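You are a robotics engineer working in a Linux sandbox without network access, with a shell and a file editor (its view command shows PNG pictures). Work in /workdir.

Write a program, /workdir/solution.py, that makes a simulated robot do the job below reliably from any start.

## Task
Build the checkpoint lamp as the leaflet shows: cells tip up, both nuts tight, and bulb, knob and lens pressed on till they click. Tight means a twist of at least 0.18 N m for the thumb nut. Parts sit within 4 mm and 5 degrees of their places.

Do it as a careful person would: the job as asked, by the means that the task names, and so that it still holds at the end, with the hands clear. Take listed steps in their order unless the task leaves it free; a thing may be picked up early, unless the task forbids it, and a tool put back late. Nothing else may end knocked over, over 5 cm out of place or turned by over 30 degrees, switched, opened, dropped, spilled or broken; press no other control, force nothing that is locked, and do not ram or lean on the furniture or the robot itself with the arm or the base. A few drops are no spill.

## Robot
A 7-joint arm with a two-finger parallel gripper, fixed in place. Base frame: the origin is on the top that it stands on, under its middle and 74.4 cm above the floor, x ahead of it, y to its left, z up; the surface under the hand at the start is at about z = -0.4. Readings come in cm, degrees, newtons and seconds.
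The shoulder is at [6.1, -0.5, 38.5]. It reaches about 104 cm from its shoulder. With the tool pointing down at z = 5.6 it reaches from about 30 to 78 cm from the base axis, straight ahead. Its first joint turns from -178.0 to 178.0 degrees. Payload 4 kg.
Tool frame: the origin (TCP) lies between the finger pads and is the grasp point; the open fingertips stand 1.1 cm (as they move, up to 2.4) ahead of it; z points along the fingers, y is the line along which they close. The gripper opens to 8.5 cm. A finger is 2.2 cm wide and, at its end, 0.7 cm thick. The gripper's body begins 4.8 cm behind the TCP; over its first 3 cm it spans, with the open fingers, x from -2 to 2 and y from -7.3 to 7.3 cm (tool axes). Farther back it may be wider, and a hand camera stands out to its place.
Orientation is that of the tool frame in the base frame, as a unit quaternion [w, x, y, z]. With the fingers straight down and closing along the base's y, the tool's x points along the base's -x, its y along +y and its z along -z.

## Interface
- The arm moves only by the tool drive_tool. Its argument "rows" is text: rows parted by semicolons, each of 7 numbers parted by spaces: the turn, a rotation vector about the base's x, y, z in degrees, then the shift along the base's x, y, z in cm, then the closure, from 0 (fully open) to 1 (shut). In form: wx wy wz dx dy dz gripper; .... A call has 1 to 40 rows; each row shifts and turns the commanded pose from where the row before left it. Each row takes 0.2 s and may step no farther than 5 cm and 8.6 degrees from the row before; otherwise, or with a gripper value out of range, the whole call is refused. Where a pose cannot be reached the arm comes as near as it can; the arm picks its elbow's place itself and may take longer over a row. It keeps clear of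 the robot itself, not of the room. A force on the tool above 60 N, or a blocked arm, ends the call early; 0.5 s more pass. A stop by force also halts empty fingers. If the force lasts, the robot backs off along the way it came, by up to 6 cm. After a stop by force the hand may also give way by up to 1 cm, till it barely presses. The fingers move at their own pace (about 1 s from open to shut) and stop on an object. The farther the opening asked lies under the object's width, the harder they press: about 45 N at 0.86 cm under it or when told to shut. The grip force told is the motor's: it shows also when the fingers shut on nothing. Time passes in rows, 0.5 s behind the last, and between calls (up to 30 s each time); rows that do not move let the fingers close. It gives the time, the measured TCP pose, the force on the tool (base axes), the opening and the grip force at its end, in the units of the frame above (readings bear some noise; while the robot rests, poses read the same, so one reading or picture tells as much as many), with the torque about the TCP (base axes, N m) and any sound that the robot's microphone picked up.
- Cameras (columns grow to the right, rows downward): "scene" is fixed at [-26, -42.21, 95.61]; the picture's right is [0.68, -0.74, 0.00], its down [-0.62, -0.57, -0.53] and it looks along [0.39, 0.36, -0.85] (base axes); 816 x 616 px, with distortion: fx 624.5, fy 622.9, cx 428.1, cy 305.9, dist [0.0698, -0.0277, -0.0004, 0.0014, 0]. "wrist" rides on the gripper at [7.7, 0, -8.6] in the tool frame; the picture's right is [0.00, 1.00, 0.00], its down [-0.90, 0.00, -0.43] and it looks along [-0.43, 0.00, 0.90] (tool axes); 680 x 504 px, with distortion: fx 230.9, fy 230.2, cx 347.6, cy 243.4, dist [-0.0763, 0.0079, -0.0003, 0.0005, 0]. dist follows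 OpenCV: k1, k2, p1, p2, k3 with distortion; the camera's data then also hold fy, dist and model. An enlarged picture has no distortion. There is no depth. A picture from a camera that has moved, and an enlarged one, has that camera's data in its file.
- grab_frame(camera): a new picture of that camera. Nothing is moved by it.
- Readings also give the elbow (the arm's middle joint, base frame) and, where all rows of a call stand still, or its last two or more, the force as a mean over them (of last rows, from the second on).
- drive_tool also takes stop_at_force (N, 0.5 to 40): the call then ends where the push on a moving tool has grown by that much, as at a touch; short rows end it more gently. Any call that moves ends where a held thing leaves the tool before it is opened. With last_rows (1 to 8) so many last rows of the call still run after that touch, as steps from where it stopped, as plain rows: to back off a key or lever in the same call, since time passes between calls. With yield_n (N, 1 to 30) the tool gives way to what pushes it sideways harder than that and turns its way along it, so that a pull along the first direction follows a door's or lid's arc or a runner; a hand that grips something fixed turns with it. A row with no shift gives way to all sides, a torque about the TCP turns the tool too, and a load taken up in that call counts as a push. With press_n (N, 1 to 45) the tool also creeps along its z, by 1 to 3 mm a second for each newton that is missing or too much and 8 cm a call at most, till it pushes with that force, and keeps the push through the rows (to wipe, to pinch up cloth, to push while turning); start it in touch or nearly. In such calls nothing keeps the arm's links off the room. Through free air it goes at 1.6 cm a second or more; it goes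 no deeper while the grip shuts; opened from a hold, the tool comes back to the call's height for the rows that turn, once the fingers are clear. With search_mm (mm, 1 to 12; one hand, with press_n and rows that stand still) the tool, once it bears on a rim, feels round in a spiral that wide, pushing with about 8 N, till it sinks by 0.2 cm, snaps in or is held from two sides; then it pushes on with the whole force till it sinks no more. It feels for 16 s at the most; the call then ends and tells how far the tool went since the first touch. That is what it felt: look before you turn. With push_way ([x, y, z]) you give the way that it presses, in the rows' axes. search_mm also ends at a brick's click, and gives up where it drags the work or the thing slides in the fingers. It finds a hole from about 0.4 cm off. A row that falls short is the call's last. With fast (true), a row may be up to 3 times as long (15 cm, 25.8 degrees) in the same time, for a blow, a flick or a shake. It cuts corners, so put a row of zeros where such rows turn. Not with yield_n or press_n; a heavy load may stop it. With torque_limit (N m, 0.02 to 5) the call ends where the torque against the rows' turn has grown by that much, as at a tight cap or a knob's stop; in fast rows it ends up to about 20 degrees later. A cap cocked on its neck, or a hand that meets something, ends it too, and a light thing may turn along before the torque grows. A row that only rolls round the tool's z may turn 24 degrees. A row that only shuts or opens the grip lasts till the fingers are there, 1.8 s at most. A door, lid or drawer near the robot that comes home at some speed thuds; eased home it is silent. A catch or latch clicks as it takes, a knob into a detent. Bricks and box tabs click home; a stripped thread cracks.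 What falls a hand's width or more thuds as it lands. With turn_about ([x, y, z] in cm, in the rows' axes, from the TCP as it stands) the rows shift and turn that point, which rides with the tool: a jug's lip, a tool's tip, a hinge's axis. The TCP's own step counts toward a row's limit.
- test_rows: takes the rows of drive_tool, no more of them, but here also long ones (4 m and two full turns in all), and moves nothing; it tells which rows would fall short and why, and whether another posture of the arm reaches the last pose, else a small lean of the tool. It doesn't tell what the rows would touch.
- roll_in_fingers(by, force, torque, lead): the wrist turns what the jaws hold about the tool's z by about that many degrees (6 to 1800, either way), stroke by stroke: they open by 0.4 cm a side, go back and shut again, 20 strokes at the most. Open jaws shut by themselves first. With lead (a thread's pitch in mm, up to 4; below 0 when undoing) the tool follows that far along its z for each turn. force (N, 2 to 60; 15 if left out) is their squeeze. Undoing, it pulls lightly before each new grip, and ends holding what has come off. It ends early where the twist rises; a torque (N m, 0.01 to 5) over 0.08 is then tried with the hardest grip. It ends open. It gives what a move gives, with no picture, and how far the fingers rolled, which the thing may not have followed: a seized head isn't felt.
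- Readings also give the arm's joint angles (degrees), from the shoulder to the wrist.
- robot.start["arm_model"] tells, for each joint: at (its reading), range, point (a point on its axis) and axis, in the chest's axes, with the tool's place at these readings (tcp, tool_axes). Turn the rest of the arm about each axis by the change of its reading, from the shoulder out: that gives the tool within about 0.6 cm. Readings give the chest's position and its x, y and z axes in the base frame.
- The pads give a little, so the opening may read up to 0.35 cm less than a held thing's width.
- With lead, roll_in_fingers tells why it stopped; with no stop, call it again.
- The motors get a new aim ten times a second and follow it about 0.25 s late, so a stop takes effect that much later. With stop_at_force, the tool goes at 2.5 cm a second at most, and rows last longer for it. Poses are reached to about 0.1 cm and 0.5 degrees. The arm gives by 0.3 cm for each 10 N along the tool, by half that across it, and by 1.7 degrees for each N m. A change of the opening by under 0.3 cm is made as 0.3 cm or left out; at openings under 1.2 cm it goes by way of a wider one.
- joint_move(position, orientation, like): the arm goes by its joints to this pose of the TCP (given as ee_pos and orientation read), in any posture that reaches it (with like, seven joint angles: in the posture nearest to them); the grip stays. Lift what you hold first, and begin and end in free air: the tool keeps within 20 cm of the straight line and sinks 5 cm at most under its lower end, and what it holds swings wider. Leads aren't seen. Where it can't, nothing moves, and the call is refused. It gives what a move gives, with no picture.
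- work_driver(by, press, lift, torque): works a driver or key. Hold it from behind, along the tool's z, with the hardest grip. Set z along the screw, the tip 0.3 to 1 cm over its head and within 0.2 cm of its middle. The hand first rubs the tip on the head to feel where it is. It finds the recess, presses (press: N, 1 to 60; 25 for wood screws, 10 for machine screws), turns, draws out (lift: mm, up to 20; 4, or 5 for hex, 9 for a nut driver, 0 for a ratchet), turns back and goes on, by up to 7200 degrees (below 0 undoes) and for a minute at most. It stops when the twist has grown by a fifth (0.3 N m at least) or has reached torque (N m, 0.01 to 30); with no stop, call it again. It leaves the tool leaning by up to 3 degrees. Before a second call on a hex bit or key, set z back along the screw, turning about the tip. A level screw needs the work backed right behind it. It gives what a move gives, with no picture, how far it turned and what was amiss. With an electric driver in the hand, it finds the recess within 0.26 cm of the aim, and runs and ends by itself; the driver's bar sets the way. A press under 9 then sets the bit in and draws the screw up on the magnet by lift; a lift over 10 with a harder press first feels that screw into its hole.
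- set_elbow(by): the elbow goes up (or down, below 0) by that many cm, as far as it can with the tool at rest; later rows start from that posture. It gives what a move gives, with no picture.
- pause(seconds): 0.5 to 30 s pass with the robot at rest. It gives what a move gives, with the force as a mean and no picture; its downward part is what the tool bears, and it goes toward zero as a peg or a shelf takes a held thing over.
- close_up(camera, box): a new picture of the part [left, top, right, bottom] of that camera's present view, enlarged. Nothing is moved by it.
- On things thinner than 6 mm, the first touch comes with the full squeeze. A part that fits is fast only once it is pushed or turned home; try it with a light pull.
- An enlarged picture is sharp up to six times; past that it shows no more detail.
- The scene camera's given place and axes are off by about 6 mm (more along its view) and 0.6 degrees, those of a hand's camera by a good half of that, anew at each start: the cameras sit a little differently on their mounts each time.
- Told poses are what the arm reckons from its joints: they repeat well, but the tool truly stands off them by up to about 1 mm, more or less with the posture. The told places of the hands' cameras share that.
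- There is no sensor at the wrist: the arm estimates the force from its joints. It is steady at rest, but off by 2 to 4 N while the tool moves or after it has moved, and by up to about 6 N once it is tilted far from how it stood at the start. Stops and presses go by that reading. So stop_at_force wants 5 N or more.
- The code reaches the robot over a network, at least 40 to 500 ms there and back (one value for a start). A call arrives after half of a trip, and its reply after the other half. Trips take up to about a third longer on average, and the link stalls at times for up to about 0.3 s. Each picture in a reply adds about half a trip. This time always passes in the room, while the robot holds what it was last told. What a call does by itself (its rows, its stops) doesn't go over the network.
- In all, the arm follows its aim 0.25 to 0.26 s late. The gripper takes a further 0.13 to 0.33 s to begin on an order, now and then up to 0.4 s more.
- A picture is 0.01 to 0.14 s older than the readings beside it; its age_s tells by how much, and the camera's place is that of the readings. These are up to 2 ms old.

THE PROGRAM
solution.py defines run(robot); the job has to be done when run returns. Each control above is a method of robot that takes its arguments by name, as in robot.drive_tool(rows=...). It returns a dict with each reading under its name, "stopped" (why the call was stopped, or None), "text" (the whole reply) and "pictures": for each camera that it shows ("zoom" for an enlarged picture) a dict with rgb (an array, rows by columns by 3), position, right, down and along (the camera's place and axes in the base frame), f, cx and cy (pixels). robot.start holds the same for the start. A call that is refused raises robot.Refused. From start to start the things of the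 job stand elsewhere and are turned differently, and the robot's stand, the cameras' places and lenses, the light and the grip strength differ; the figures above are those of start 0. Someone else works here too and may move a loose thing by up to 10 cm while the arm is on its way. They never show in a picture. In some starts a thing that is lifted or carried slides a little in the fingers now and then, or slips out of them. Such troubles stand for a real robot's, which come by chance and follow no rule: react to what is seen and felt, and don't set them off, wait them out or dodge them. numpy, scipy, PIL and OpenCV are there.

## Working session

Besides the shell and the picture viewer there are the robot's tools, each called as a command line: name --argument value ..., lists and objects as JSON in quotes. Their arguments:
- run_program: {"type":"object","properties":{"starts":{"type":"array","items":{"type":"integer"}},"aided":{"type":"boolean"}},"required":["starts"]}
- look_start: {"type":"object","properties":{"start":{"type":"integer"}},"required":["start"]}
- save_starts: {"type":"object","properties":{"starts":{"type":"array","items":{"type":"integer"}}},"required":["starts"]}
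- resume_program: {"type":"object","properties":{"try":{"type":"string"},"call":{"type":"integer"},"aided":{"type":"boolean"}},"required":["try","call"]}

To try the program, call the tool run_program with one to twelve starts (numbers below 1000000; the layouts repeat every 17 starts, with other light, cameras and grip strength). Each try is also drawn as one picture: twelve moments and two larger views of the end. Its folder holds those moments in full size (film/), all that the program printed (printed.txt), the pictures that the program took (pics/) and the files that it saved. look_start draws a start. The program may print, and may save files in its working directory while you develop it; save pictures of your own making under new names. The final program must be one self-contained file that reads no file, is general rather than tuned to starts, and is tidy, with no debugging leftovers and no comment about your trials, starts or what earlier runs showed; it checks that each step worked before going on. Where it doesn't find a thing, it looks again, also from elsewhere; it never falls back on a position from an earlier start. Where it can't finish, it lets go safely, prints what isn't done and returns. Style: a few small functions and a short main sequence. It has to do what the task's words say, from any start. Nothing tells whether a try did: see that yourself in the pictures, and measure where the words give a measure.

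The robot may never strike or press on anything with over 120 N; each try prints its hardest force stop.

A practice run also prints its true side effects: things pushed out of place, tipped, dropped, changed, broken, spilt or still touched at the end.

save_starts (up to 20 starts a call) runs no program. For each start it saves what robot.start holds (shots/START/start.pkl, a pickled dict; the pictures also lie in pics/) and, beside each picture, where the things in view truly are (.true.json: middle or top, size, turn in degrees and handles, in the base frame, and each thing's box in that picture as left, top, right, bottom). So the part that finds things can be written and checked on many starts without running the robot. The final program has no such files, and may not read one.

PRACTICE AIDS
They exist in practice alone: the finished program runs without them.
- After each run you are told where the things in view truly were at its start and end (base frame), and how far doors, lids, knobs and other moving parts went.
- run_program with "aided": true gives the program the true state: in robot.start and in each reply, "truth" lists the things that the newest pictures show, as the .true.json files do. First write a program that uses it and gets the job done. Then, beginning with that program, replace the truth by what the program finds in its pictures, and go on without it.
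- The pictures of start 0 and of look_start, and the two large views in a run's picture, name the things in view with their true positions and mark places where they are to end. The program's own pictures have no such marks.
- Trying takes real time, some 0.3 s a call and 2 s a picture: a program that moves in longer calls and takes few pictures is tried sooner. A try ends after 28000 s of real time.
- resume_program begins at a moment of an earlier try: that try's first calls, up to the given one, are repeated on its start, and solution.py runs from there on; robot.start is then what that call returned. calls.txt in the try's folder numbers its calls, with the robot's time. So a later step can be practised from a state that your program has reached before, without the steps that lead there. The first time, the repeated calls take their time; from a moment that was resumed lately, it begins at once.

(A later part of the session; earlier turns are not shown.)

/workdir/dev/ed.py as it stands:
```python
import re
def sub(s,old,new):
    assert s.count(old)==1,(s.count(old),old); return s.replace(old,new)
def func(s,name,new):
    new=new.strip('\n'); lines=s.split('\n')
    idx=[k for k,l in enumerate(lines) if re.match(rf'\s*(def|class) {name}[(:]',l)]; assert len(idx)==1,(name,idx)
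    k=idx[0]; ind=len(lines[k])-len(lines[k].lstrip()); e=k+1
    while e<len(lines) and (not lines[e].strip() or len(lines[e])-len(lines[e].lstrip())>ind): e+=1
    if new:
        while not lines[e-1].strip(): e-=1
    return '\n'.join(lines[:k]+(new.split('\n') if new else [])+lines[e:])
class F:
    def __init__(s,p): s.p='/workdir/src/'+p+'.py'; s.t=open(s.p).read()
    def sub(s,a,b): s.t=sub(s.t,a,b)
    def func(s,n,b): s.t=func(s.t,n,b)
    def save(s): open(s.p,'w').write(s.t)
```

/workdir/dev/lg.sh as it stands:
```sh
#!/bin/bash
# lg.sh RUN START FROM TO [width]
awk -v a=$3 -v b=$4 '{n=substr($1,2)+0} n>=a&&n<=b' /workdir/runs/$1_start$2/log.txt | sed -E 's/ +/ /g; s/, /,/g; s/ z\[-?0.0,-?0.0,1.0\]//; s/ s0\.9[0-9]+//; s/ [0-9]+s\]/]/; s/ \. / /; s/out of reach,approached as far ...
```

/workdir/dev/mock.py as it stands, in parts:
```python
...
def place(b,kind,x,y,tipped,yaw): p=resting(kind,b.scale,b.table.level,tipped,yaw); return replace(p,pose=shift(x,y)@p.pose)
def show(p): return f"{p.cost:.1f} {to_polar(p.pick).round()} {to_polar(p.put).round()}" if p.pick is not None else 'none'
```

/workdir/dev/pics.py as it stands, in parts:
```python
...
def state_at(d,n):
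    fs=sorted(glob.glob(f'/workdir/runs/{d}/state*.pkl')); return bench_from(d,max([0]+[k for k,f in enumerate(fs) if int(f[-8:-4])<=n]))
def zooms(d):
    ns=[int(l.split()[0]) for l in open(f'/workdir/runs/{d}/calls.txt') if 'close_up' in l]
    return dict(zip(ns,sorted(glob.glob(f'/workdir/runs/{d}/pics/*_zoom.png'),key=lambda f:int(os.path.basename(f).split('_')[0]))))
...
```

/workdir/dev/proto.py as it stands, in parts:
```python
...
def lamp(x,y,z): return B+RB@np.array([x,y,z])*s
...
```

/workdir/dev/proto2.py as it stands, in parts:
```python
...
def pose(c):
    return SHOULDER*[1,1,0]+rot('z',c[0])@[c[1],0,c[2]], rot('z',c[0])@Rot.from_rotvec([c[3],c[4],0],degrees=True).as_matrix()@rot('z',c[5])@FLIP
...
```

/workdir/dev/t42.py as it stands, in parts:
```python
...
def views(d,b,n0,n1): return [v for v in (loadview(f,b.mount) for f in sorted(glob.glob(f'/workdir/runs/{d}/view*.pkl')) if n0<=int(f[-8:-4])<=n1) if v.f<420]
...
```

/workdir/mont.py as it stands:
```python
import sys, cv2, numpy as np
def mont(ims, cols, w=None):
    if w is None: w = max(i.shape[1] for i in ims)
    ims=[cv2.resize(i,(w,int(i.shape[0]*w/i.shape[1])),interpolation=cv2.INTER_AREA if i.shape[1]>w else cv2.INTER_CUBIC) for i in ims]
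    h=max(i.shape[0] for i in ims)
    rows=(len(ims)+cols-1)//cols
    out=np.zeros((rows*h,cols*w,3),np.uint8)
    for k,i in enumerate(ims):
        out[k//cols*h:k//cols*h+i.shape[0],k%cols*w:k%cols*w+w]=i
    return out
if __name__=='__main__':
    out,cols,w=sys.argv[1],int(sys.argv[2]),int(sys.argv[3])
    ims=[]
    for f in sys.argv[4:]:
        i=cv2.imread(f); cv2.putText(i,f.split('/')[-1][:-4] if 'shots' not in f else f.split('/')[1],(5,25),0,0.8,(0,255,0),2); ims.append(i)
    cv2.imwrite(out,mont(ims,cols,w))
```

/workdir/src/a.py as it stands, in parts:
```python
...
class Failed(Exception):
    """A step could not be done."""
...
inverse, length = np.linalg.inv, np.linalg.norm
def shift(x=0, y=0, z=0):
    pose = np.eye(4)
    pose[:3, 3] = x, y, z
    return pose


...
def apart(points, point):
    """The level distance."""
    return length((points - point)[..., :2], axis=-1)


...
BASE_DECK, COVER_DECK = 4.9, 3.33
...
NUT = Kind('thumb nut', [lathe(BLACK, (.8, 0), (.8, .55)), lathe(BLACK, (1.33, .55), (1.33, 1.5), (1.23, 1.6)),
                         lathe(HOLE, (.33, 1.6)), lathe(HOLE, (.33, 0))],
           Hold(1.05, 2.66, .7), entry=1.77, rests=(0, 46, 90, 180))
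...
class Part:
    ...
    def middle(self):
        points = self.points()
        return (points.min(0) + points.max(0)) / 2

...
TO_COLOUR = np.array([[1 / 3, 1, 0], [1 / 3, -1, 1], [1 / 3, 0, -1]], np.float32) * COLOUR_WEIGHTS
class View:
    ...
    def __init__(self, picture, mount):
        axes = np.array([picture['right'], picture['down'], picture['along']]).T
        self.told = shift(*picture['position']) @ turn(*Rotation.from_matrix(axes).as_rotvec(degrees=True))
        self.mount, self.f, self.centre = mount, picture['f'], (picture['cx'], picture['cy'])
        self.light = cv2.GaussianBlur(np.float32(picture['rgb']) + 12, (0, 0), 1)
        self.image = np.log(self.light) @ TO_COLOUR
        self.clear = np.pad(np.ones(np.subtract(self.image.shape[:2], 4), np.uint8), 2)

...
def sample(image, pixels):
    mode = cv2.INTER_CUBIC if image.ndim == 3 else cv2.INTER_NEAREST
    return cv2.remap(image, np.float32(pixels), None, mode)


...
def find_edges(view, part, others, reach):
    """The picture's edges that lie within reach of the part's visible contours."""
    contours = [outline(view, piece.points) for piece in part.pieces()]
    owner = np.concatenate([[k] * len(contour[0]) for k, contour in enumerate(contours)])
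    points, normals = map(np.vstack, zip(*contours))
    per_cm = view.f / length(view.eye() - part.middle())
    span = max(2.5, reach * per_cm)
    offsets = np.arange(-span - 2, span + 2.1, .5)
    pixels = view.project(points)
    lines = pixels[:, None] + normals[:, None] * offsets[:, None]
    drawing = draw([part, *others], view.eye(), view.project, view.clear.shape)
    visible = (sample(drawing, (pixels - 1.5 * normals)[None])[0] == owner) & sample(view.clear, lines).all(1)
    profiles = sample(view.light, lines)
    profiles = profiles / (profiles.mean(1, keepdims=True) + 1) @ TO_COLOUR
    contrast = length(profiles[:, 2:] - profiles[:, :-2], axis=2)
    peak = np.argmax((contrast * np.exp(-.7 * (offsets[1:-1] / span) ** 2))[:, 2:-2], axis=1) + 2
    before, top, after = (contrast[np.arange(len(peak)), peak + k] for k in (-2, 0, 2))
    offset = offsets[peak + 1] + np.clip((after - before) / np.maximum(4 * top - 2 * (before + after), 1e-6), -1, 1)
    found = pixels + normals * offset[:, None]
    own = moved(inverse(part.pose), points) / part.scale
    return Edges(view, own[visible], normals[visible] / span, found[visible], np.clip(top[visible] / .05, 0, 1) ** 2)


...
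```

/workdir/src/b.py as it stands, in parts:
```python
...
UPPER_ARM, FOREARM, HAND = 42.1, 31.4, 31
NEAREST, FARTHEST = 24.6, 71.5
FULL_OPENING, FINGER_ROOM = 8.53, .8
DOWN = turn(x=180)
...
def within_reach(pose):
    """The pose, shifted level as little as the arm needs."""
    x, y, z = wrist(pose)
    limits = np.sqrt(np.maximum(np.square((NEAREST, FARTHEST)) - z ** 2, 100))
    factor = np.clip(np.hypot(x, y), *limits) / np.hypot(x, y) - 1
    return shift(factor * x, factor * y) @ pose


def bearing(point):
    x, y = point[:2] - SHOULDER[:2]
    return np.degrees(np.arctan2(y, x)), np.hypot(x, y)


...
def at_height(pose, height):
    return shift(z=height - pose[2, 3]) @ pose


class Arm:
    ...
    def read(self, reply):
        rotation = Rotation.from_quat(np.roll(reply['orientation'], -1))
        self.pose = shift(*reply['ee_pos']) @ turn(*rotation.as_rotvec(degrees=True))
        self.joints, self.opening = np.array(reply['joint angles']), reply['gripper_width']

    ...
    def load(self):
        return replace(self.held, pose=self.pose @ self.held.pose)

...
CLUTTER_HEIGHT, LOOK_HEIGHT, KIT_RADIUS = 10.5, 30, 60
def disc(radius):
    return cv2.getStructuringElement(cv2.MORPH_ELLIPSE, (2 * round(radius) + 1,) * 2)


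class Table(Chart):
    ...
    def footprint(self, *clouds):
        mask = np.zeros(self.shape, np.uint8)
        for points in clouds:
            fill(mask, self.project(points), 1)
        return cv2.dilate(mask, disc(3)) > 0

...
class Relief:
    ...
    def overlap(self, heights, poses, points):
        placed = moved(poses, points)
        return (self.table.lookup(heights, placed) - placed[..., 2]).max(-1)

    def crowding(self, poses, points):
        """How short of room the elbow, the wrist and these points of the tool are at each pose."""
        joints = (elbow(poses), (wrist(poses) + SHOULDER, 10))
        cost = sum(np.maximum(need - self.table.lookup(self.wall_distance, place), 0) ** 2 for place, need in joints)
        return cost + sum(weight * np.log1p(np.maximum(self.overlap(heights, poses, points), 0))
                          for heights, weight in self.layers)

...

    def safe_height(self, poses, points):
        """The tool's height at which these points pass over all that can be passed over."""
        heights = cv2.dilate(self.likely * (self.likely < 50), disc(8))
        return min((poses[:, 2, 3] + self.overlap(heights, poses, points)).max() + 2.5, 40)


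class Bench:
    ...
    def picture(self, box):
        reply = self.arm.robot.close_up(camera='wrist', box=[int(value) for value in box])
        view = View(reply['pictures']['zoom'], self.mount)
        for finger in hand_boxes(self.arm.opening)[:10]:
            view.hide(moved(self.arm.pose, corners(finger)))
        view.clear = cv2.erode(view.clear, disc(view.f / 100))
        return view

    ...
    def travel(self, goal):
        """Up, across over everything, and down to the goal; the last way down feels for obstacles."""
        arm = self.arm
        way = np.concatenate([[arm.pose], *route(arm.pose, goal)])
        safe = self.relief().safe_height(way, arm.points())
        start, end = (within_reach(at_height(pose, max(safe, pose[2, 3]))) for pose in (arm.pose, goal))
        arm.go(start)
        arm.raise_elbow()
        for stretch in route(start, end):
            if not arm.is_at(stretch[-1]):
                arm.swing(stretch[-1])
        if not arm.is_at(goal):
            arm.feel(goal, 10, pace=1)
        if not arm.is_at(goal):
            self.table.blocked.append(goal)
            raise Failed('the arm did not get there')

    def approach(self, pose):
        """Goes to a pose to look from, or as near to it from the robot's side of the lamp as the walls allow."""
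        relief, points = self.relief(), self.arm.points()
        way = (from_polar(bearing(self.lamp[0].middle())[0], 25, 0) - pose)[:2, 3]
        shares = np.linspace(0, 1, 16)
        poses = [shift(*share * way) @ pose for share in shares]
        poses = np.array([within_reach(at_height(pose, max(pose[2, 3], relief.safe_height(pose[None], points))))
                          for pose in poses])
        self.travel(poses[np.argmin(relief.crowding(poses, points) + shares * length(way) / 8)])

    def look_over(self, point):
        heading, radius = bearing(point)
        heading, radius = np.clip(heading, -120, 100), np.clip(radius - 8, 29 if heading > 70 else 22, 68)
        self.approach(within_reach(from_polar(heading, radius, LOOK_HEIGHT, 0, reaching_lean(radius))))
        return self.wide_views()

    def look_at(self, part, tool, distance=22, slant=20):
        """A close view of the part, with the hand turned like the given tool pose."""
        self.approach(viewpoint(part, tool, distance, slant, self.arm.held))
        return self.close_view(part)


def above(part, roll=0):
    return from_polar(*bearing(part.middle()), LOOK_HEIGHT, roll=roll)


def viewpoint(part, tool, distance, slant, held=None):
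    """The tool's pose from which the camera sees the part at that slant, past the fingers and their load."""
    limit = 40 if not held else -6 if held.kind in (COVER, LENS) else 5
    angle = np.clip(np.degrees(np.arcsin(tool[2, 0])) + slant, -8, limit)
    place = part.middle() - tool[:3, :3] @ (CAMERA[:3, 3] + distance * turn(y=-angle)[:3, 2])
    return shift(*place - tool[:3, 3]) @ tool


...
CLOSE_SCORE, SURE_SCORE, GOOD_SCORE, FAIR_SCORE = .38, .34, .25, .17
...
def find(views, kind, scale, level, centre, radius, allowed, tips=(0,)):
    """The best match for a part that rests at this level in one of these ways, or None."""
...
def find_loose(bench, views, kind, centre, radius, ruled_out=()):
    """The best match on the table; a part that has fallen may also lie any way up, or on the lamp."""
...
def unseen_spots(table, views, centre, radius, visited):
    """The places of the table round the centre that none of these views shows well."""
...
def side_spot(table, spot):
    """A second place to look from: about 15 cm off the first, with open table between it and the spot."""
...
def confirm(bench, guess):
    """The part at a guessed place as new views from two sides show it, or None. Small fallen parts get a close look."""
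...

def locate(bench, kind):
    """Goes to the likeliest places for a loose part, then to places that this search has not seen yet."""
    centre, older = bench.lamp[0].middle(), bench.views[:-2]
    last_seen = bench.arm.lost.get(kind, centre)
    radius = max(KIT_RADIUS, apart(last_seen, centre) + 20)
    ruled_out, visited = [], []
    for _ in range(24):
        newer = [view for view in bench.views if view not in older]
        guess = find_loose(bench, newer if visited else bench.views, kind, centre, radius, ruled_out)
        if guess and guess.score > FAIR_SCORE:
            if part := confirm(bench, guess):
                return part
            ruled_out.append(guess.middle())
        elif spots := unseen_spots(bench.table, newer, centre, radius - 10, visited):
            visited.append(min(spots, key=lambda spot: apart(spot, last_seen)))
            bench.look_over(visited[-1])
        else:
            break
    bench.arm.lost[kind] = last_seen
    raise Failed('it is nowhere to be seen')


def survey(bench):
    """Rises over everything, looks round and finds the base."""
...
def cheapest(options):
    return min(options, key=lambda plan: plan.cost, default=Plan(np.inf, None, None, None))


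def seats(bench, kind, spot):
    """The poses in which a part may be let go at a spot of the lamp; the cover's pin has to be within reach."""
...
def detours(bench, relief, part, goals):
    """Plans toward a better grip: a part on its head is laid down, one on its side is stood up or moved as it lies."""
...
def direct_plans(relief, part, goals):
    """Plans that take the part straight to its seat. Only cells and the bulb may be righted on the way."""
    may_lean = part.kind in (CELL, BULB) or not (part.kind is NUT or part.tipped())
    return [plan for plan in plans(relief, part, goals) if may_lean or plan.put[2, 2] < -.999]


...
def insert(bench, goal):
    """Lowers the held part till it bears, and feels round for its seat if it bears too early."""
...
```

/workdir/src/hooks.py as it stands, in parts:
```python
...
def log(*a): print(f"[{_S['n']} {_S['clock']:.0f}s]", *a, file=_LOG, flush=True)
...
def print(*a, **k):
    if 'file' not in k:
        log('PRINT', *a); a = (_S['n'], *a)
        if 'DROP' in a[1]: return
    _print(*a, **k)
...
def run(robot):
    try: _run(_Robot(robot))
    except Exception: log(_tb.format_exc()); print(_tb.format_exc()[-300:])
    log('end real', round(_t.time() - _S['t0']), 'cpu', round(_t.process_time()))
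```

```bash
cd /workdir && dev/lg.sh 031 330 240 260 220; dev/lg.sh 031 330 325 396 170 | grep -vE " fit "
```

```text
[241] find_loose thumb nut -> <thumb nut [14.91 7.14 -0.66] yaw0.0 sc0.56>
[241] locate thumb nut -> <thumb nut [14.91 7.14 -0.66] yaw0.0 sc0.56>
[241] LOCATED thumb nut tipped 0 score 0.56 true thumb nut tilt 0 off [-0.01 -0.04 -0.12]
[241] find_loose lens -> 
[241] cheapest -> <plan 116.2 [39.0,11.0,2.0,-0.0,0.0,-39.0] [-23.0,28.0,10.0,-0.0,0.0,-8.0]>
[241] cheapest -> <plan 16.9 [37.0,12.0,2.0,14.0,27.0,-27.0] [44.0,38.0,2.0,-1.0,30.0,1.0]>
[242] drive 1 [23.28,13.65,30.0] F [0.5,0.8,0.6] Tz 0.28 w 3.35 q [35,-4,-2,132,0,52,1] 
[243] joint [25.22,9.6,19.46] F [0.3,1.3,-1.0] Tz 0.24 w 3.35 q [26,13,0,144,-1,22,-15] 
[244] joint [15.57,7.23,14.76] F [1.4,-0.3,-0.2] Tz -0.13 w 3.35 q [21,35,-1,140,-10,35,-2] 
[245] drive 11 stop_a=10 [15.6,7.26,4.64] F [0.0,1.1,-0.6] Tz 0.2 w 3.35 q [19,56,-3,139,-12,14,0] 
[246] fit <thumb nut [15.12 7.16 -0.66] yaw0.0 sc0.76> d [0. 0. 0. 0.22 0.02 0. ] 
[246] measure thumb nut score 0.50
[247] drive 5 stop_a=6 [15.75,7.26,3.85] F [-0.6,0.3,0.1] Tz 0.12 w 3.35 q [19,58,-3,138,-12,14,1] 
[248] drive 8 stop_a=6 [15.84,7.27,2.44] F [0.4,0.1,-1.4] Tz 0.02 w 3.35 q [18,61,-4,137,-12,12,1] 
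[249] drive 2 stop_a=6 [15.82,7.23,2.06] F [0.6,0.7,1.0] Tz 0.21 w 3.35 q [19,61,-4,137,-12,11,1] 
[250] drive 1 [15.81,7.22,2.04] F [0.4,0.6,0.9] Tz 0.24 w 2.61 q [19,62,-4,137,-12,11,1] 
[250] pick -> 
[251] drive 5 [15.76,7.24,15.6] F [0.4,-0.2,-0.1] Tz -0.23 w 2.61 q [22,33,1,140,-10,36,-2] 
[252] joint [24.97,9.43,20.14] F [-0.4,0.6,-0.4] Tz -0.01 w 2.61 q [27,11,1,144,0,24,-16] 
[253] joint [33.56,20.1,20.11] F [-1.2,0.0,0.5] Tz 0.03 w 0.0 q [35,24,-2,122,2,35,-8] heard: thud / stopped: the held thing left the tool; the commanded pose is now the measured one
[253] PRINT thumb nut: it slipped out of the fingers
[254] drive 1 [33.55,20.08,20.09] F [-1.2,0.2,0.9] Tz 0.03 w 0.82 q [35,24,-2,122,2,35,-8] 
[255] joint [27.07,15.3,30.02] F [1.3,-0.2,-0.6] Tz 0.21 w 0.82 q [32,0,-4,128,0,49,0] 
[258] joint [28.2,-2.64,24.04] F [0.4,0.2,0.2] Tz 0.06 w 0.82 q [-1,5,7,139,-2,36,2] 
[259] fit <cover [32.24 -3.15 4.16] yaw88.7 sc0.69> d [-0. -0. 0.05 0. -0.03 0. ] 
[259] sight_lamp -> 
[259] recover -> 
[259] ==== install thumb nut real 1085 cpu 110
[259] find_loose thumb nut -> <thumb nut [25.38 41.03 -0.66] yaw0.0 sc0.55>
[260] joint [25.35,17.16,27.24] F [0.3,-0.4,0.1] Tz 0.03 w 0.82 q [33,4,-8,131,1,43,0] 
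[325] drive 2 [32.05,-10.99,14.59] F [0.4,0.0,-0.1] Tz 0.0 w 3.94 q [-18,28,6,136,-10,16,-8] 
[326] joint [28.21,-2.64,24.15] F [0.1,-0.5,-0.9] Tz 0.01 w 3.94 q [-8,5,-1,138,0,36,0] 
[327] sight_lamp -> 
[328] joint [32.43,-8.69,23.98] F [-0.5,0.2,-0.6] Tz 0.07 w 3.94 q [-18,12,1,130,-1,38,-4] 
[329] measure thumb nut score 0.64
[329] sits -> True
[329] ==== install thumb nut real 1558 cpu 147
[329] find_loose thumb nut -> <thumb nut [22.62 26.33 -0.1 ] z[-0.571,0.438,0.695] yaw142.5 sc0.33>
[330] joint [31.68,15.69,27.2] F [-0.8,-0.3,-0.2] Tz 0.05 w 3.94 q [29,8,-3,126,1,42,-3] 
[331] joint [14.22,32.94,29.97] F [1.1,-0.7,-0.9] Tz -0.05 w 3.94 q [73,8,-3,120,0,46,0] 
[334] joint [17.98,19.89,30.01] F [0.5,1.4,-0.5] Tz 0.1 w 3.94 q [62,-2,4,131,0,51,0] 
[336] find_loose thumb nut -> <thumb nut [22.17 26.48 -0.1 ] z[-0.408,0.592,0.695] yaw124.6 sc0.33>
[337] drive 1 [17.97,19.91,29.98] F [0.6,1.5,0.2] Tz 0.11 w 8.46 q [62,-2,4,131,0,51,0] 
[338] joint [25.53,27.78,13.89] F [-0.1,0.4,0.0] Tz 0.08 w 8.46 q [55,32,0,126,0,21,-45] 
[340] joint [22.8,29.34,13.68] F [-0.3,-0.2,0.1] Tz 0.09 w 8.46 q [60,32,-1,127,1,21,2] 
[341] joint [20.46,30.72,13.44] F [-0.8,0.7,-0.9] Tz -0.02 w 8.46 q [64,33,-1,126,2,21,43] 
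[342] way_up <thumb nut [21.82 27.83 -0.09] z[-0.075,-0.715,0.695] yaw-96.0 sc0.22>
[342] find_loose thumb nut -> <thumb nut [-11.66 -7.77 0.64] z[-0.604,-0.797,0.0] yaw-127.1 sc0.23>
[343] joint [33.69,11.34,17.75] F [0.0,1.2,-0.2] Tz 0.07 w 8.46 q [22,23,0,132,0,25,33] 
[344] joint [32.09,-9.62,22.01] F [0.4,0.7,0.0] Tz 0.02 w 8.46 q [-21,14,0,132,0,33,22] 
[345] joint [17.75,-22.94,26.28] F [-1.8,1.4,-0.7] Tz 0.15 w 8.46 q [-62,5,2,132,-1,42,11] 
[346] joint [1.82,-23.65,29.95] F [-0.3,0.0,-1.3] Tz 0.02 w 8.46 q [-98,-2,2,130,0,50,0] 
[349] joint [-5.0,-19.02,30.03] F [-0.1,0.6,-0.7] Tz 0.24 w 8.46 q [-115,-4,5,132,0,51,0] 
[351] find_loose thumb nut -> 
[351] find_loose thumb nut -> <thumb nut [ 39.98 -13.65 0.64] z[-1.0,0.028,0.0] yaw178.4 sc0.20>
[352] joint [8.83,-22.9,30.01] F [-0.2,2.0,0.0] Tz 0.01 w 8.46 q [-83,-2,0,131,0,51,0] 
[353] joint [20.84,-18.9,30.04] F [-0.6,-0.4,-0.3] Tz 0.07 w 8.46 q [-67,-1,-14,130,0,51,1] 
[356] joint [31.84,-10.54,29.98] F [-1.2,0.4,-0.8] Tz 0.02 w 8.46 q [-24,2,-2,126,0,49,0] 
[358] find_loose thumb nut -> <thumb nut [ 36.24 -15.29 0.64] z[-0.111,0.994,0.0] yaw96.4 sc0.18>
[358] find_loose thumb nut -> <thumb nut [ -7.69 -10.03 -0.1 ] z[0.268,0.668,0.695] yaw68.1 sc0.20>
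[359] joint [18.55,-22.72,30.02] F [-0.3,1.3,-0.4] Tz 0.03 w 8.46 q [-44,0,18,129,0,49,1] 
[360] joint [1.82,-23.61,30.02] F [0.4,0.4,0.6] Tz -0.1 w 8.46 q [-83,-2,17,131,1,50,-1] 
[363] joint [-4.97,-19.03,29.98] F [-0.3,0.3,-1.1] Tz 0.19 w 8.46 q [-109,-4,11,132,1,51,-1] 
[365] find_loose thumb nut -> <thumb nut [-7.53 -9. -0.66] yaw0.0 sc0.11>
[365] find_loose thumb nut -> <thumb nut [39.67 -7.43 0.64] z[-1.0,-0.015,0.0] yaw-179.1 sc0.18>
[366] joint [9.25,-22.7,29.99] F [-0.3,0.3,-1.0] Tz 0.1 w 8.46 q [-88,-2,-6,131,0,51,1] 
[367] joint [23.25,-16.69,30.02] F [0.1,0.4,-0.5] Tz 0.2 w 8.46 q [-45,-1,-1,130,0,51,1] 
[370] joint [31.07,-5.67,30.01] F [0.1,-0.3,-0.2] Tz 0.26 w 8.46 q [-29,1,-16,128,0,49,0] 
[372] find_loose thumb nut -> <thumb nut [39.88 -5.31 0.64] z[-0.99,-0.139,0.0] yaw-172.0 sc0.07>
[372] find_loose thumb nut -> <thumb nut [35. -5.73 7.43] yaw0.0 sc0.18>
[373] joint [23.24,-16.7,30.0] F [-0.4,1.0,0.5] Tz 0.09 w 8.46 q [-44,-2,1,130,0,50,1] 
[376] joint [27.6,-4.23,29.99] F [0.4,-0.4,0.3] Tz 0.07 w 8.46 q [-15,-3,-3,132,0,52,0] 
[378] find_loose thumb nut -> <thumb nut [36.07 -5.32 8.74] z[-0.849,0.529,0.0] yaw148.1 sc0.13>
[378] find_loose thumb nut -> <thumb nut [29.69 -0.87 9.01] z[0.0,0.0,-1.0] yaw180.0 sc0.15>
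[379] joint [36.96,6.62,30.01] F [-0.7,0.0,-0.8] Tz 0.01 w 8.46 q [9,5,-3,123,0,46,0] 
[380] joint [43.63,26.31,30.03] F [0.1,0.2,0.1] Tz 0.07 w 8.46 q [34,19,-1,106,1,43,0] 
[382] find_loose thumb nut -> <thumb nut [64.07 20.15 0.91] z[0.0,0.0,-1.0] yaw180.0 sc0.50>
[383] joint [45.68,28.84,30.02] F [-1.0,0.4,0.1] Tz 0.17 w 8.46 q [35,22,-1,102,1,43,-1] 
[386] joint [39.94,9.97,31.08] F [0.1,0.8,-1.6] Tz -0.06 w 8.46 q [19,7,4,119,-1,46,12] 
[387] joint [33.05,-0.23,31.96] F [-0.4,1.5,-0.2] Tz -0.02 w 8.46 q [10,-2,11,126,0,52,20] 
[388] joint [35.99,1.05,29.96] F [-1.1,0.4,-0.1] Tz 0.17 w 8.46 q [8,-2,13,134,-10,34,31] 
[390] find_loose thumb nut -> <thumb nut [64.08 20.25 -0.66] yaw0.0 sc0.19>
[390] find_loose thumb nut -> <thumb nut [ 23.72 -39.97 -0.1 ] z[-0.515,0.503,0.695] yaw135.7 sc0.13>
[391] joint [33.11,-0.3,31.88] F [-0.3,0.5,-0.3] Tz 0.2 w 8.46 q [9,-2,10,126,0,52,21] 
[392] joint [36.56,-14.2,30.91] F [0.7,2.2,0.3] Tz 0.08 w 8.46 q [-24,6,1,121,0,46,10] 
[393] joint [36.65,-31.49,30.01] F [0.1,1.8,0.1] Tz -0.11 w 8.46 q [-45,17,1,108,0,44,0] 
[395] find_loose thumb nut -> <thumb nut [ 22.1 -39.35 -0.66] yaw0.0 sc0.12>
[395] locate FAILED it is nowhere to be seen
[395] PRINT thumb nut: it is nowhere to be seen
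[396] drive 1 [36.66,-31.45,30.02] F [0.4,1.9,-0.1] Tz -0.11 w 8.46 q [-45,17,1,108,0,44,0] 
```

```bash
cd /workdir
mkdir -p old/v10 && cp src/*.py old/v10/ && cat dev/mock.py dev/pics.py && ls runs/031_start330/state* && rm -rf runs/00* runs/01[0-9]_* && du -sh runs
```

```text
import sys,glob,pickle,time,json
exec(open('/workdir/src/a.py').read()+open('/workdir/src/b.py').read())
np.set_printoptions(precision=2,suppress=True,linewidth=200)
KINDS={k.name:k for k in (BASE,COVER,CELL,NUT,RING,BULB,KNOB,LENS)}
class Mock:
    class Refused(Exception): pass
    def __init__(s): s.p=from_polar(0,30,30); s.start=s.r(); s.log=[]
    def r(s): return {'ee_pos':s.p[:3,3],'orientation':np.roll(Rotation.from_matrix(s.p[:3,:3]).as_quat(),1),'joint angles':posture(s.p[None])[0],'gripper_width':4,'text':'','stopped':None}
    def joint_move(s,position,orientation,like): s.p=shift(*position); s.p[:3,:3]=Rotation.from_quat(np.roll(orientation,-1)).as_matrix(); s.log.append(('J',to_polar(s.p).round(),np.round(like))); return s.r()
    def drive_tool(s,rows,**k):
        for r in rows.split(';'):
            v=list(map(float,r.split())); t=s.p[:3,3]+v[3:6]; s.p=turn(*v[:3])@s.p; s.p[:3,3]=t
        s.log.append(('D',to_polar(s.p).round())); return s.r()
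def bench_from(d,k=-1):
    st=pickle.load(open(sorted(glob.glob(f'/workdir/runs/{d}/state*.pkl'))[k],'rb')); b=Bench(Mock()); b.mount[:]=st['mount']; b.scale=st['scale']; t=b.table
    t.level=st['level']; t.wooden=st.get('wooden',np.full(t.shape,255))/255; t.bare=np.unpackbits(st['bare'])[:801*801].reshape(801,801)>0
    b.lamp=[Part(KINDS[n],p,b.scale) for n,p in st['lamp']]; b.home=b.lamp[0].pose; return b
def place(b,kind,x,y,tipped,yaw): p=resting(kind,b.scale,b.table.level,tipped,yaw); return replace(p,pose=shift(x,y)@p.pose)
def show(p): return f"{p.cost:.1f} {to_polar(p.pick).round()} {to_polar(p.put).round()}" if p.pick is not None else 'none'
# loads a try's own zoom pictures by log call number
exec(open('/workdir/dev/fallen.py').read())
def state_at(d,n):
    fs=sorted(glob.glob(f'/workdir/runs/{d}/state*.pkl')); return bench_from(d,max([0]+[k for k,f in enumerate(fs) if int(f[-8:-4])<=n]))
def zooms(d):
    ns=[int(l.split()[0]) for l in open(f'/workdir/runs/{d}/calls.txt') if 'close_up' in l]
    return dict(zip(ns,sorted(glob.glob(f'/workdir/runs/{d}/pics/*_zoom.png'),key=lambda f:int(os.path.basename(f).split('_')[0]))))
def pic(f,mount,opening=4):
    p=json.load(open(f[:-3]+'json')); p['rgb']=cv2.imread(f)[...,::-1]; v=View(p,mount); v.rgb=p['rgb']
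    for box in hand_boxes(opening)[:10]: v.hide(moved(v.told@inverse(CAMERA),corners(box)))
    return v
def overlay(v,part,z=1):
    im=np.uint8(255*(cv2.resize(np.ascontiguousarray(v.rgb[...,::-1]),None,fx=z,fy=z,interpolation=cv2.INTER_CUBIC)/255)**.6)
    for p in part.pieces(): cv2.polylines(im,[np.int32(cv2.convexHull(np.float32((v.project(p.points)+.5)*z-.5))*16)],True,(0,255,0),1,cv2.LINE_AA,4)
    return im
PART=r'<([a-z ]+) \[\s*(\S+)\s+(\S+)\s+([-\d.]+)\s*\] z(\[.*?\]) yaw(\S+) s(\S+) sc(\S+)>'
def parse(l):
    m=re.search(PART,l); z=eval(m[5]); tip=np.degrees(np.arccos(np.clip(z[2],-1,1)))
    yaw=np.degrees(np.arctan2(z[1],z[0])) if 1<tip<179 else float(m[6])
    return Part(KINDS[m[1]],shift(*map(float,m.groups()[1:4]))@turn(z=yaw)@turn(y=tip),float(m[7]),float(m[8]))
def callno(l): return int(l[1:].split()[0])
runs/031_start330/state0066.pkl
runs/031_start330/state0099.pkl
runs/031_start330/state0131.pkl
runs/031_start330/state0164.pkl
runs/031_start330/state0199.pkl
runs/031_start330/state0234.pkl
runs/031_start330/state0259.pkl
runs/031_start330/state0329.pkl
runs/031_start330/state0402.pkl
runs/031_start330/state0482.pkl
runs/031_start330/state0530.pkl
runs/031_start330/state0598.pkl
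runs/031_start330/state0651.pkl
runs/031_start330/state0694.pkl
runs/031_start330/state0757.pkl
runs/031_start330/state0802.pkl
runs/031_start330/state0878.pkl
12G	runs
```

```bash
cd /workdir && ls runs/031_start330/pics | grep -E "^(381|382|384|385|389|390)" ; python3 mont.py m.png 3 520 runs/031_start330/pics/381_zoom.png runs/031_start330/pics/382_zoom.png runs/031_start330/pics/389_zoom.png runs/031_start330/pics/390_zoom.png $(ls runs/031_start330/map04*.png | head -1)
```

```text
382_zoom.json
382_zoom.png
385_zoom.json
385_zoom.png
389_zoom.json
389_zoom.png[ WARN:0@0.025] global loadsave.cpp:275 findDecoder imread_('runs/031_start330/pics/381_zoom.png'): can't open/read file: check file path/integrity
[ WARN:0@0.053] global loadsave.cpp:275 findDecoder imread_('runs/031_start330/pics/390_zoom.png'): can't open/read file: check file path/integrity
Traceback (most recent call last):
  File "/workdir/mont.py", line 16, in <module>
    cv2.imwrite(out,mont(ims,cols,w))
                    ~~~~^^^^^^^^^^^^
  File "/workdir/mont.py", line 4, in mont
    ims=[cv2.resize(i,(w,int(i.shape[0]*w/i.shape[1])),interpolation=cv2.INTER_AREA if i.shape[1]>w else cv2.INTER_CUBIC) for i in ims]
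                             ^^^^^^^
AttributeError: 'NoneType' object has no attribute 'shape'
```

```bash
cd /workdir && cat > dev/t60.py <<'EOF'
exec(open('/workdir/dev/pics.py').read())
z=zooms('031_start330'); print(*[z[n] for n in (381,382,384,385,389)])
EOF
python3 mont.py m.png 3 480 $(python3 dev/t60.py) runs/031_start330/map0402_nut.png
```

```text
(no output)
```

View /workdir/m.png

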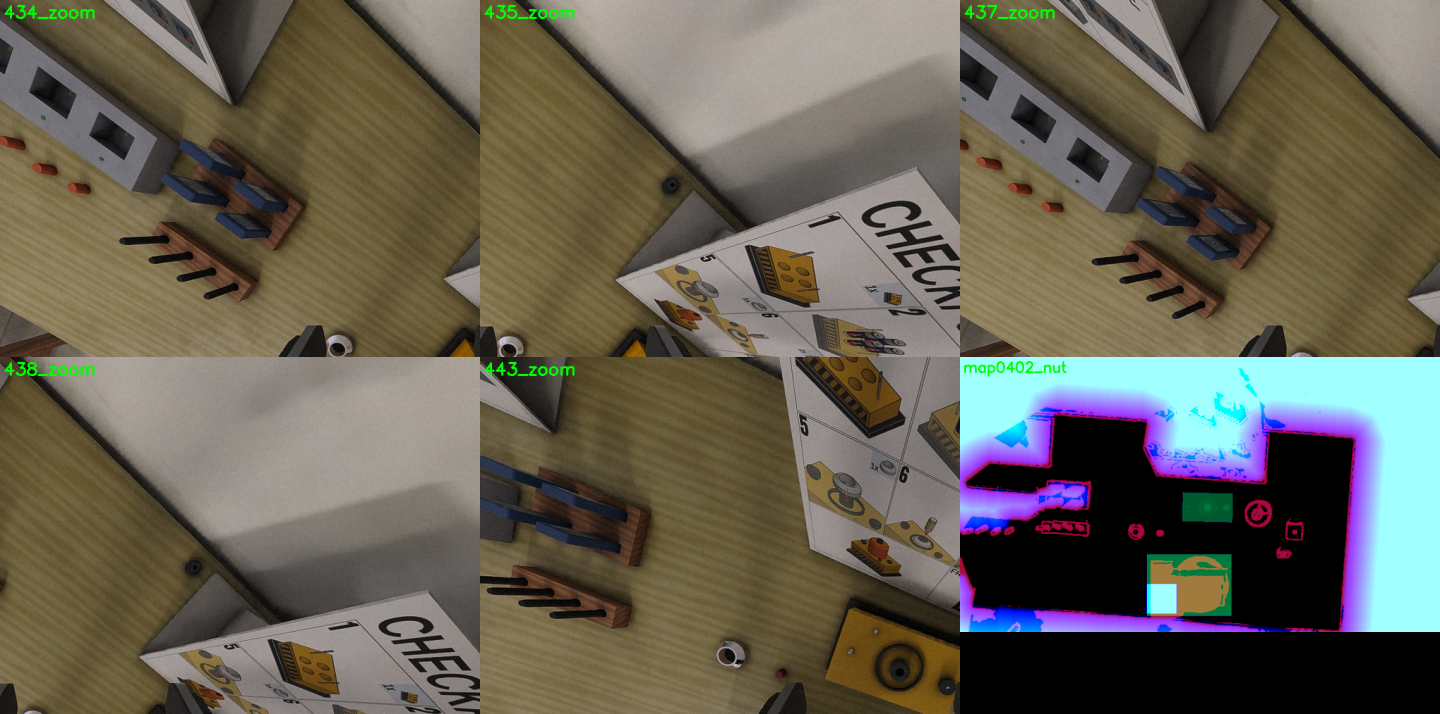

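```bash
cd /workdir && cat > /tmp/e3.py <<'EOF'
import sys; sys.path.insert(0,'/workdir/dev')
from ed import *
a=F('a')
a.sub("""        self.light = cv2.GaussianBlur(np.float32(picture['rgb']) + 12, (0, 0), 1)
        self.image = np.log(self.light) @ TO_COLOUR
""","""        self.image = np.log(cv2.GaussianBlur(np.float32(picture['rgb']) + 12, (0, 0), 1)) @ TO_COLOUR
""")
a.sub("""    profiles = sample(view.light, lines)
    profiles = profiles / (profiles.mean(1, keepdims=True) + 1) @ TO_COLOUR
""","""    light = np.exp(sample(view.image, lines) @ inverse(TO_COLOUR))
    profiles = light / light.mean(1, keepdims=True) @ TO_COLOUR
""")
a.save()
b=F('b')
b.func('safe_height','''
    def safe_heights(self, poses, points):
        """For each pose, the tool's height at which these points pass over all that can be passed over."""
        heights = cv2.dilate(self.likely * (self.likely < 50), disc(8))
        return np.minimum(poses[:, 2, 3] + self.overlap(heights, poses, points) + 2.5, 40)
''')
b.sub("safe = self.relief().safe_height(way, arm.points())","safe = self.relief().safe_heights(way, arm.points()).max()")
b.func('approach','''
    def approach(self, pose):
        """Goes to a pose to look from, or as near to it as the walls and the leaflet allow."""
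        relief, points = self.relief(), self.arm.points()
        offsets = [side * way for side in (1, -1) for way in (0, 1, 2, 4, 6, 8, 11, 14, 18, 22, 28, 36, 46)]
        poses = np.array([shift(x, y) @ pose for x, y in product(offsets, offsets)])
        heights = np.maximum(relief.safe_heights(poses, points), pose[2, 3])
        poses = np.array([within_reach(at_height(*pair)) for pair in zip(poses, heights)])
        poses = poses[[HEADINGS[0] - 1 < bearing(place)[0] < HEADINGS[1] + 1 for place in poses[:, :3, 3]]]
        self.travel(poses[np.argmin(relief.crowding(poses, points) + length((poses - pose)[:, :3, 3], axis=1) / 8)])
''')
b.sub("np.clip(heading, -120, 100)","np.clip(heading, *HEADINGS)")
b.sub("NEAREST, FARTHEST = 24.6, 71.5\n","NEAREST, FARTHEST, HEADINGS = 24.6, 71.5, (-120, 100)\n")
b.func('locate','''
def locate(bench, kind):
    """Goes to the likely places for a loose part, then to those not yet seen in this search, then to doubtful ones."""
    centre, older = bench.lamp[0].middle(), bench.views[:-2]
    last_seen = bench.arm.lost.get(kind, centre)
    radius = max(KIT_RADIUS, apart(last_seen, centre) + 20)
    ruled_out, visited = [], []
    for _ in range(24):
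        newer = [view for view in bench.views if view not in older]
        guess = find_loose(bench, newer if visited else bench.views, kind, centre, radius, ruled_out)
        spots = unseen_spots(bench.table, newer, centre, radius - 10, visited)
        if guess and guess.score > (GOOD_SCORE if spots else FAIR_SCORE):
            if part := confirm(bench, guess):
                return part
            ruled_out.append(guess.middle())
        elif spots:
            visited.append(min(spots, key=lambda spot: apart(spot, last_seen)))
            bench.look_over(visited[-1])
        else:
            break
    bench.arm.lost[kind] = last_seen
    raise Failed('it is nowhere to be seen')
''')
b.save()
h=F('hooks'); h.sub("log('end real', round(_t.time() - _S['t0']), 'cpu', round(_t.process_time()))","import resource; log('end real', round(_t.time() - _S['t0']), 'cpu', round(_t.process_time()), 'MB', resource.getrusage(resource.RUSAGE_SELF).ru_maxrss // 1000)"); h.save()
EOF
python3 /tmp/e3.py && cat > dev/t61.py <<'EOF'
exec(open('/workdir/dev/pics.py').read())
b=state_at('031_start330',402)
for tipped in (0,180):
    p=place(b,NUT,64.2,20.2,tipped,0); b.table.bare|=b.table.footprint(p.points())
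    r=b.relief(); goals=seats(b,NUT,(8,0,COVER_DECK))
    print(tipped,show(cheapest(direct_plans(r,p,goals))),'|',show(cheapest(detours(b,r,p,goals))))
b.wide_views=lambda:[]; b.close_view=lambda *a:None
t=time.time(); b.look_over(p.middle()); print(b.arm.pose[:3,3],time.time()-t)
b.look_over(side_spot(b.table,p.middle())); print(b.arm.pose[:3,3])
for roll in (-50,50): b.look_at(p,above(p,roll),20,35); print(b.arm.pose[:3,3],viewpoint(p,above(p,roll),20,35)[:3,3])
EOF
python3 dev/t61.py; python3 - <<'EOF'
import pickle
t=pickle.load(open('/workdir/runs/031_start330/view0382.pkl','rb'))[0]
print([ (x['name'],x.get('centre'),x.get('tilt')) for x in t if 'nut' in x['name']])
EOF
```

```text
0 68.9 [19. 62.  2. -0. -0. 61.] [10. 27. 10. -0.  0. -1.] | 47.1 [ 19.  61.   2. -11. -10. 131.] [44. 37.  2. -0. 15.  1.]
180 none | 75.2 [ 20.  62.   2. -55.   0. -90.] [ 44.  49.   2.   8.  34. -14.]
[48.64 28.58 30.  ] 0.401425838470459
[45.64 28.8  30.  ]
[56.48 36.24  7.86] [67.48 18.24  7.86]
[57.56 31.77  7.86] [65.56 23.77  7.86]
[('thumb nut', [64.2, 20.2, 0.0], 180), ('thumb nut', [32.1, -11.0, 8.3], 0)]
```

```bash
cd /workdir && cat > dev/t62.py <<'EOF'
import glob,re
for f in sorted(glob.glob('/workdir/runs/0[23]*/log.txt')):
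    L=open(f).read().split('\n')
    for k,l in enumerate(L[:-1]):
        if 'cheapest' in l and 'cheapest' in L[k+1]:
            c=[float(m[1]) if (m:=re.search(r'plan (\S+)',x)) else 999 for x in L[k:k+2]]
            if min(c)>38:
                nxt=next((x for x in L[k+2:] if ' pick ' in x),'')
                print(f.split('/')[-2][:12],L[k+c.index(min(c))].replace('.0','').replace(', ',',')[:110],'|',nxt[nxt.find('pick'):][:40])
EOF
python3 dev/t62.py | grep -vE "^02[0-3]" | head -50
```

```text
027_start257 [1129 3343s] cheapest -> <plan 43.1 [-42,46,2,-4,21,10] [-34,54,5,20,23,139]> | pick FAILED the hand met something besid
027_start257 [1165 3431s] cheapest -> <plan 53.2 [-42,45,2,-1,6,11] [-30,54,5,-32,-32,-45]> | pick FAILED the hand met something besid
027_start257 [1201 3513s] cheapest -> <plan 56.6 RIM [-38,39,8,0,-4,7] [-14,54,4,-53,-13,-76]> | pick -> 
027_start258 [336 805s] cheapest -> <plan 45.4 [56,59,2,-24,17,54] [91,50,2,29,-52,29]> | pick -> 
027_start258 [665 1598s] cheapest -> <plan 44.7 [85,43,2,28,-41,35] [76,49,2,-9,39,14]> | pick -> 
027_start260 [887 3520s] cheapest -> <plan 41.4 [-19,7,2,1,40,-1] [18,34,10,-39,-10,105]> | pick FAILED the arm did not get there
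027_start260 [912 3580s] cheapest -> <plan 41.4 [-15,7,2,-17,36,25] [18,34,10,-39,-10,105]> | pick FAILED the arm did not get there
027_start260 [936 3638s] cheapest -> <plan 41.4 [-23,7,2,18,36,-27] [18,34,10,-40,-3,95]> | pick FAILED the arm did not get there
027_start260 [961 3699s] cheapest -> <plan 42.5 [-11,6,2,-35,28,51] [19,34,10,-45,-4,95]> | pick FAILED the arm did not get there
027_start260 [985 3757s] cheapest -> <plan 42.5 [-27,6,2,36,27,-53] [19,34,10,-45,-4,95]> | pick FAILED the arm did not get there
027_start260 [1011 3820s] cheapest -> <plan 44 [-8,6,2,-49,10,78] [19,34,10,-50,-4,94]> | pick FAILED the arm did not get there
027_start260 [1037 3885s] cheapest -> <plan 53 [-30,6,2,49,8,-80] [19,34,10,-50,-4,94]> | pick FAILED the arm did not get there
027_start261 [599 1467s] cheapest -> <plan 44.8 [81,57,2,8,-49,9] [76,49,1,-9,39,14]> | pick -> 
027_start263 [132 250s] cheapest -> <plan 40.1 [-69,43,3,-0,0,-4] [-90,36,3,0,-0,135]> | pick FAILED the arm did not get there
027_start263 [151 296s] cheapest -> <plan 41.3 ENDS [-69,41,2,0,0,-93] [-92,37,2,-0,-0,47]> | pick -> 
027_start263 [780 1862s] cheapest -> <plan 43.8 [-6,17,2,-57,-17,107] [-70,36,2,19,-23,40]> | pick FAILED the hand met something besid
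027_start263 [828 1985s] cheapest -> <plan 58.8 [-16,18,2,55,34,-58] [-70,36,2,16,-19,40]> | pick FAILED the arm did not get there
027_start263 [887 2117s] cheapest -> <plan 69.1 ENDS [-11,18,3,-7,13,28] [36,42,3,-12,9,54]> | pick FAILED the arm did not get there
027_start263 [916 2182s] cheapest -> <plan 71.6 [-7,17,2,-60,-26,113] [-70,36,2,16,-19,40]> | pick FAILED the hand met something besid
027_start263 [964 2307s] cheapest -> <plan 77.2 [-16,18,2,53,38,-54] [-70,36,2,16,-19,40]> | pick FAILED the arm did not get there
027_start265 [786 1898s] cheapest -> <plan 44.2 RIM [-25,37,9,1,4,-15] [83,54,5,-51,-21,112]> | pick -> 
027_start267 [357 930s] cheapest -> <plan 39.3 [17,34,2,-33,-31,-47] [35,44,2,26,37,-35]> | pick -> 
027_start268 [201 456s] cheapest -> <plan 45.4 ENDS [-63,35,2,-0,0,-29] [-28,57,2,-0,-0,88]> | pick -> 
027_start268 [677 1668s] cheapest -> <plan 44 [40,53,3,-32,-38,-40] [52,49,2,5,40,-7]> | pick -> 
027_start269 [780 2228s] cheapest -> <plan 41.7 ENDS [-112,20,2,-4,9,22] [-12,37,2,7,7,-48]> | pick -> 
027_start271 [816 2000s] cheapest -> <plan 48.7 [-40,31,5,-12,9,55] [-43,48,5,4,14,-17]> | pick FAILED the fingers did not close on
027_start271 [883 2260s] cheapest -> <plan 66.3 [-41,31,5,-0,0,56] [-42,47,5,-0,0,-18]> | pick FAILED the fingers did not close on
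027_start271 [906 2318s] cheapest -> <plan 75.7 [-40,32,5,-12,8,56] [-43,48,5,4,14,-17]> | pick FAILED the fingers did not close on
028_start279 [359 872s] cheapest -> <plan 42.5 [67,58,2,20,-46,23] [44,49,2,-1,40,1]> | pick -> 
028_start279 [717 1829s] cheapest -> <plan 38.5 [-35,45,5,10,-11,-139] [-50,48,5,6,14,-25]> | pick -> 
029_start310 [213 403s] cheapest -> <plan 40.1 ENDS [-90,36,2,-0,0,-6] [-100,47,2,-0,-0,70]> | pick -> 
```

```bash
cd /workdir && dev/lg.sh 031 315 322 346 200 | grep -v joint; echo; dev/lg.sh 031 315 366 385 200 | grep -v joint
```

```text
[324] drive 6 stop_a=10 [45.75,26.85,8.59] F [1.5,-0.3,1.0] Tz 0.24 w 3.64 q [37,49,-1,98,9,35,62] 
[325] fit <cover [45.79 26.81 -0.46] yaw-103.3 sc0.73> d [0. 0. 0.14 0.01 0.02 0. ] 
[325] measure cover score 0.56
[326] drive 4 stop_a=6 [45.77,26.91,7.9] F [0.9,0.0,0.9] Tz 0.21 w 3.64 q [37,50,-1,98,9,34,62] 
[327] drive 11 stop_a=6 [45.82,26.9,5.69] F [1.3,0.5,0.4] Tz 0.19 w 3.64 q [37,53,0,98,10,32,62] 
[328] drive 2 stop_a=6 [45.72,26.88,5.45] F [1.3,-0.4,0.7] Tz 0.27 w 3.64 q [37,53,0,98,10,31,61] 
[329] drive 1 [45.76,26.86,5.37] F [0.7,-0.7,0.1] Tz 0.3 w 2.89 q [36,53,-1,98,10,31,62] 
[329] pick -> 
[330] drive 5 [45.79,26.87,17.96] F [1.2,0.5,-4.2] Tz 0.19 w 2.89 q [36,39,-2,96,7,47,65] 
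[336] TRUE lamp cover off [-0.05 0.08 0. ] tool [-0.09 0.01 0.01] tilt 0 yaw 85.0 6,1.0] yaw84.4 sc0.56>
[336] fit <cover [33.37 4.87 12.27] z[0.002,-0.006,1.0] yaw84.3 sc0.82> d [-0. -0. -0.05 0.02 0.04 -0.08] 
[336] cover_in_hand -> <cover [0.41 0. 5.81] z[-0.08,-0.0,-0.997] yaw-149.6 sc0.56>
[336] aim -> [33.41 4.74 10.09][4.4,1.2,-75.1]
[338] drive 4 stop_a=6 [33.46,4.74,16.23] F [1.1,-0.2,-0.7] Tz 0.08 w 2.89 q [5,25,0,135,-12,22,-59] 
[339] drive 3 stop_a=6 [33.43,4.7,15.72] F [1.3,-0.5,-1.2] Tz 0.09 w 2.89 q [4,26,-1,135,-12,21,-58] 
[340] drive 3 stop_a=6 [33.31,4.8,15.27] F [1.3,0.0,-2.3] Tz 0.13 w 2.89 q [5,27,0,136,-12,19,-58] 
[341] drive 30 stop_a=6 [33.38,4.75,12.77] F [1.2,-0.2,-2.7] Tz 0.15 w 2.83 q [4,32,-2,137,-14,14,-57] STOP 15: TOUCH
[342] drive 18 stop_a=6 [33.39,4.74,12.73] F [1.2,-0.4,-1.1] Tz 0.17 w 2.83 q [4,32,-2,136,-14,14,-57] STOP 2: TOUCH
[343] drive 10 press_=10 search=4 [33.66,4.32,11.86] F [2.0,0.5,-2.6] Tz 0.35 w 2.83 q [-10,34,-11,137,-15,11,-50] the tool went since the first touch: [0.25,-0.44,-0.87] / STOP 10: it sank and bears 
[343] insert FAILED it does not go in
[343] PRINT cover: it does not go in
[344] drive 3 [33.66,4.35,17.95] F [1.3,-0.9,-4.3] Tz 0.09 w 2.83 q [-8,23,-8,134,-14,25,-52] 

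[369] find_loose cover -> <cover [45.77 26.82 -0.46] yaw-106.5 sc0.52>
[369] locate cover -> <cover [45.77 26.82 -0.46] yaw-106.5 sc0.52>
[369] LOCATED cover tipped 0 score 0.52 true lamp cover tilt 0 off [ 0.03 -0.02 -0.12]
[369] find_loose lens -> <lens [52.99 51.85 -0.46] yaw0.0 sc0.08>
[369] cheapest -> <plan 0.2 [34.0,48.0,5.0,-5.0,2.0,69.0] [10.0,28.0,10.0,5.0,1.0,-75.0]>
[369] cheapest -> <plan 8.0 [34.0,48.0,5.0,-0.0,0.0,-0.0] [-100.0,32.0,5.0,-0.0,0.0,-0.0]>
[370] drive 1 [32.9,9.09,29.99] F [-0.1,0.0,0.1] Tz 0.3 w 3.68 q [26,-1,11,130,-4,42,22] 
[375] drive 6 stop_a=10 [45.82,26.88,8.72] F [2.0,-0.3,1.3] Tz 0.24 w 3.68 q [37,49,0,98,8,35,60] 
[376] fit <cover [45.77 26.85 -0.46] yaw-106.6 sc0.71> d [ 0. 0. -0.09 0. 0.03 0. ] 
[376] measure cover score 0.55
[377] drive 5 stop_a=6 [45.81,26.92,7.85] F [1.2,-0.7,0.4] Tz 0.16 w 3.68 q [37,50,0,98,8,34,60] 
[378] drive 11 stop_a=6 [45.61,26.9,5.63] F [1.3,0.0,0.8] Tz 0.12 w 3.68 q [37,53,0,98,8,32,59] 
[379] drive 2 stop_a=6 [45.75,26.98,5.44] F [1.5,0.2,0.6] Tz 0.17 w 3.68 q [37,53,0,97,9,32,59] 
[380] drive 1 [45.76,26.98,5.46] F [1.5,-0.3,0.4] Tz 0.19 w 2.89 q [37,53,0,97,9,32,59] 
[380] pick -> 
[381] drive 5 [45.8,26.96,18.46] F [1.1,0.7,-3.1] Tz 0.29 w 2.89 q [35,39,-2,95,8,49,61] 
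```

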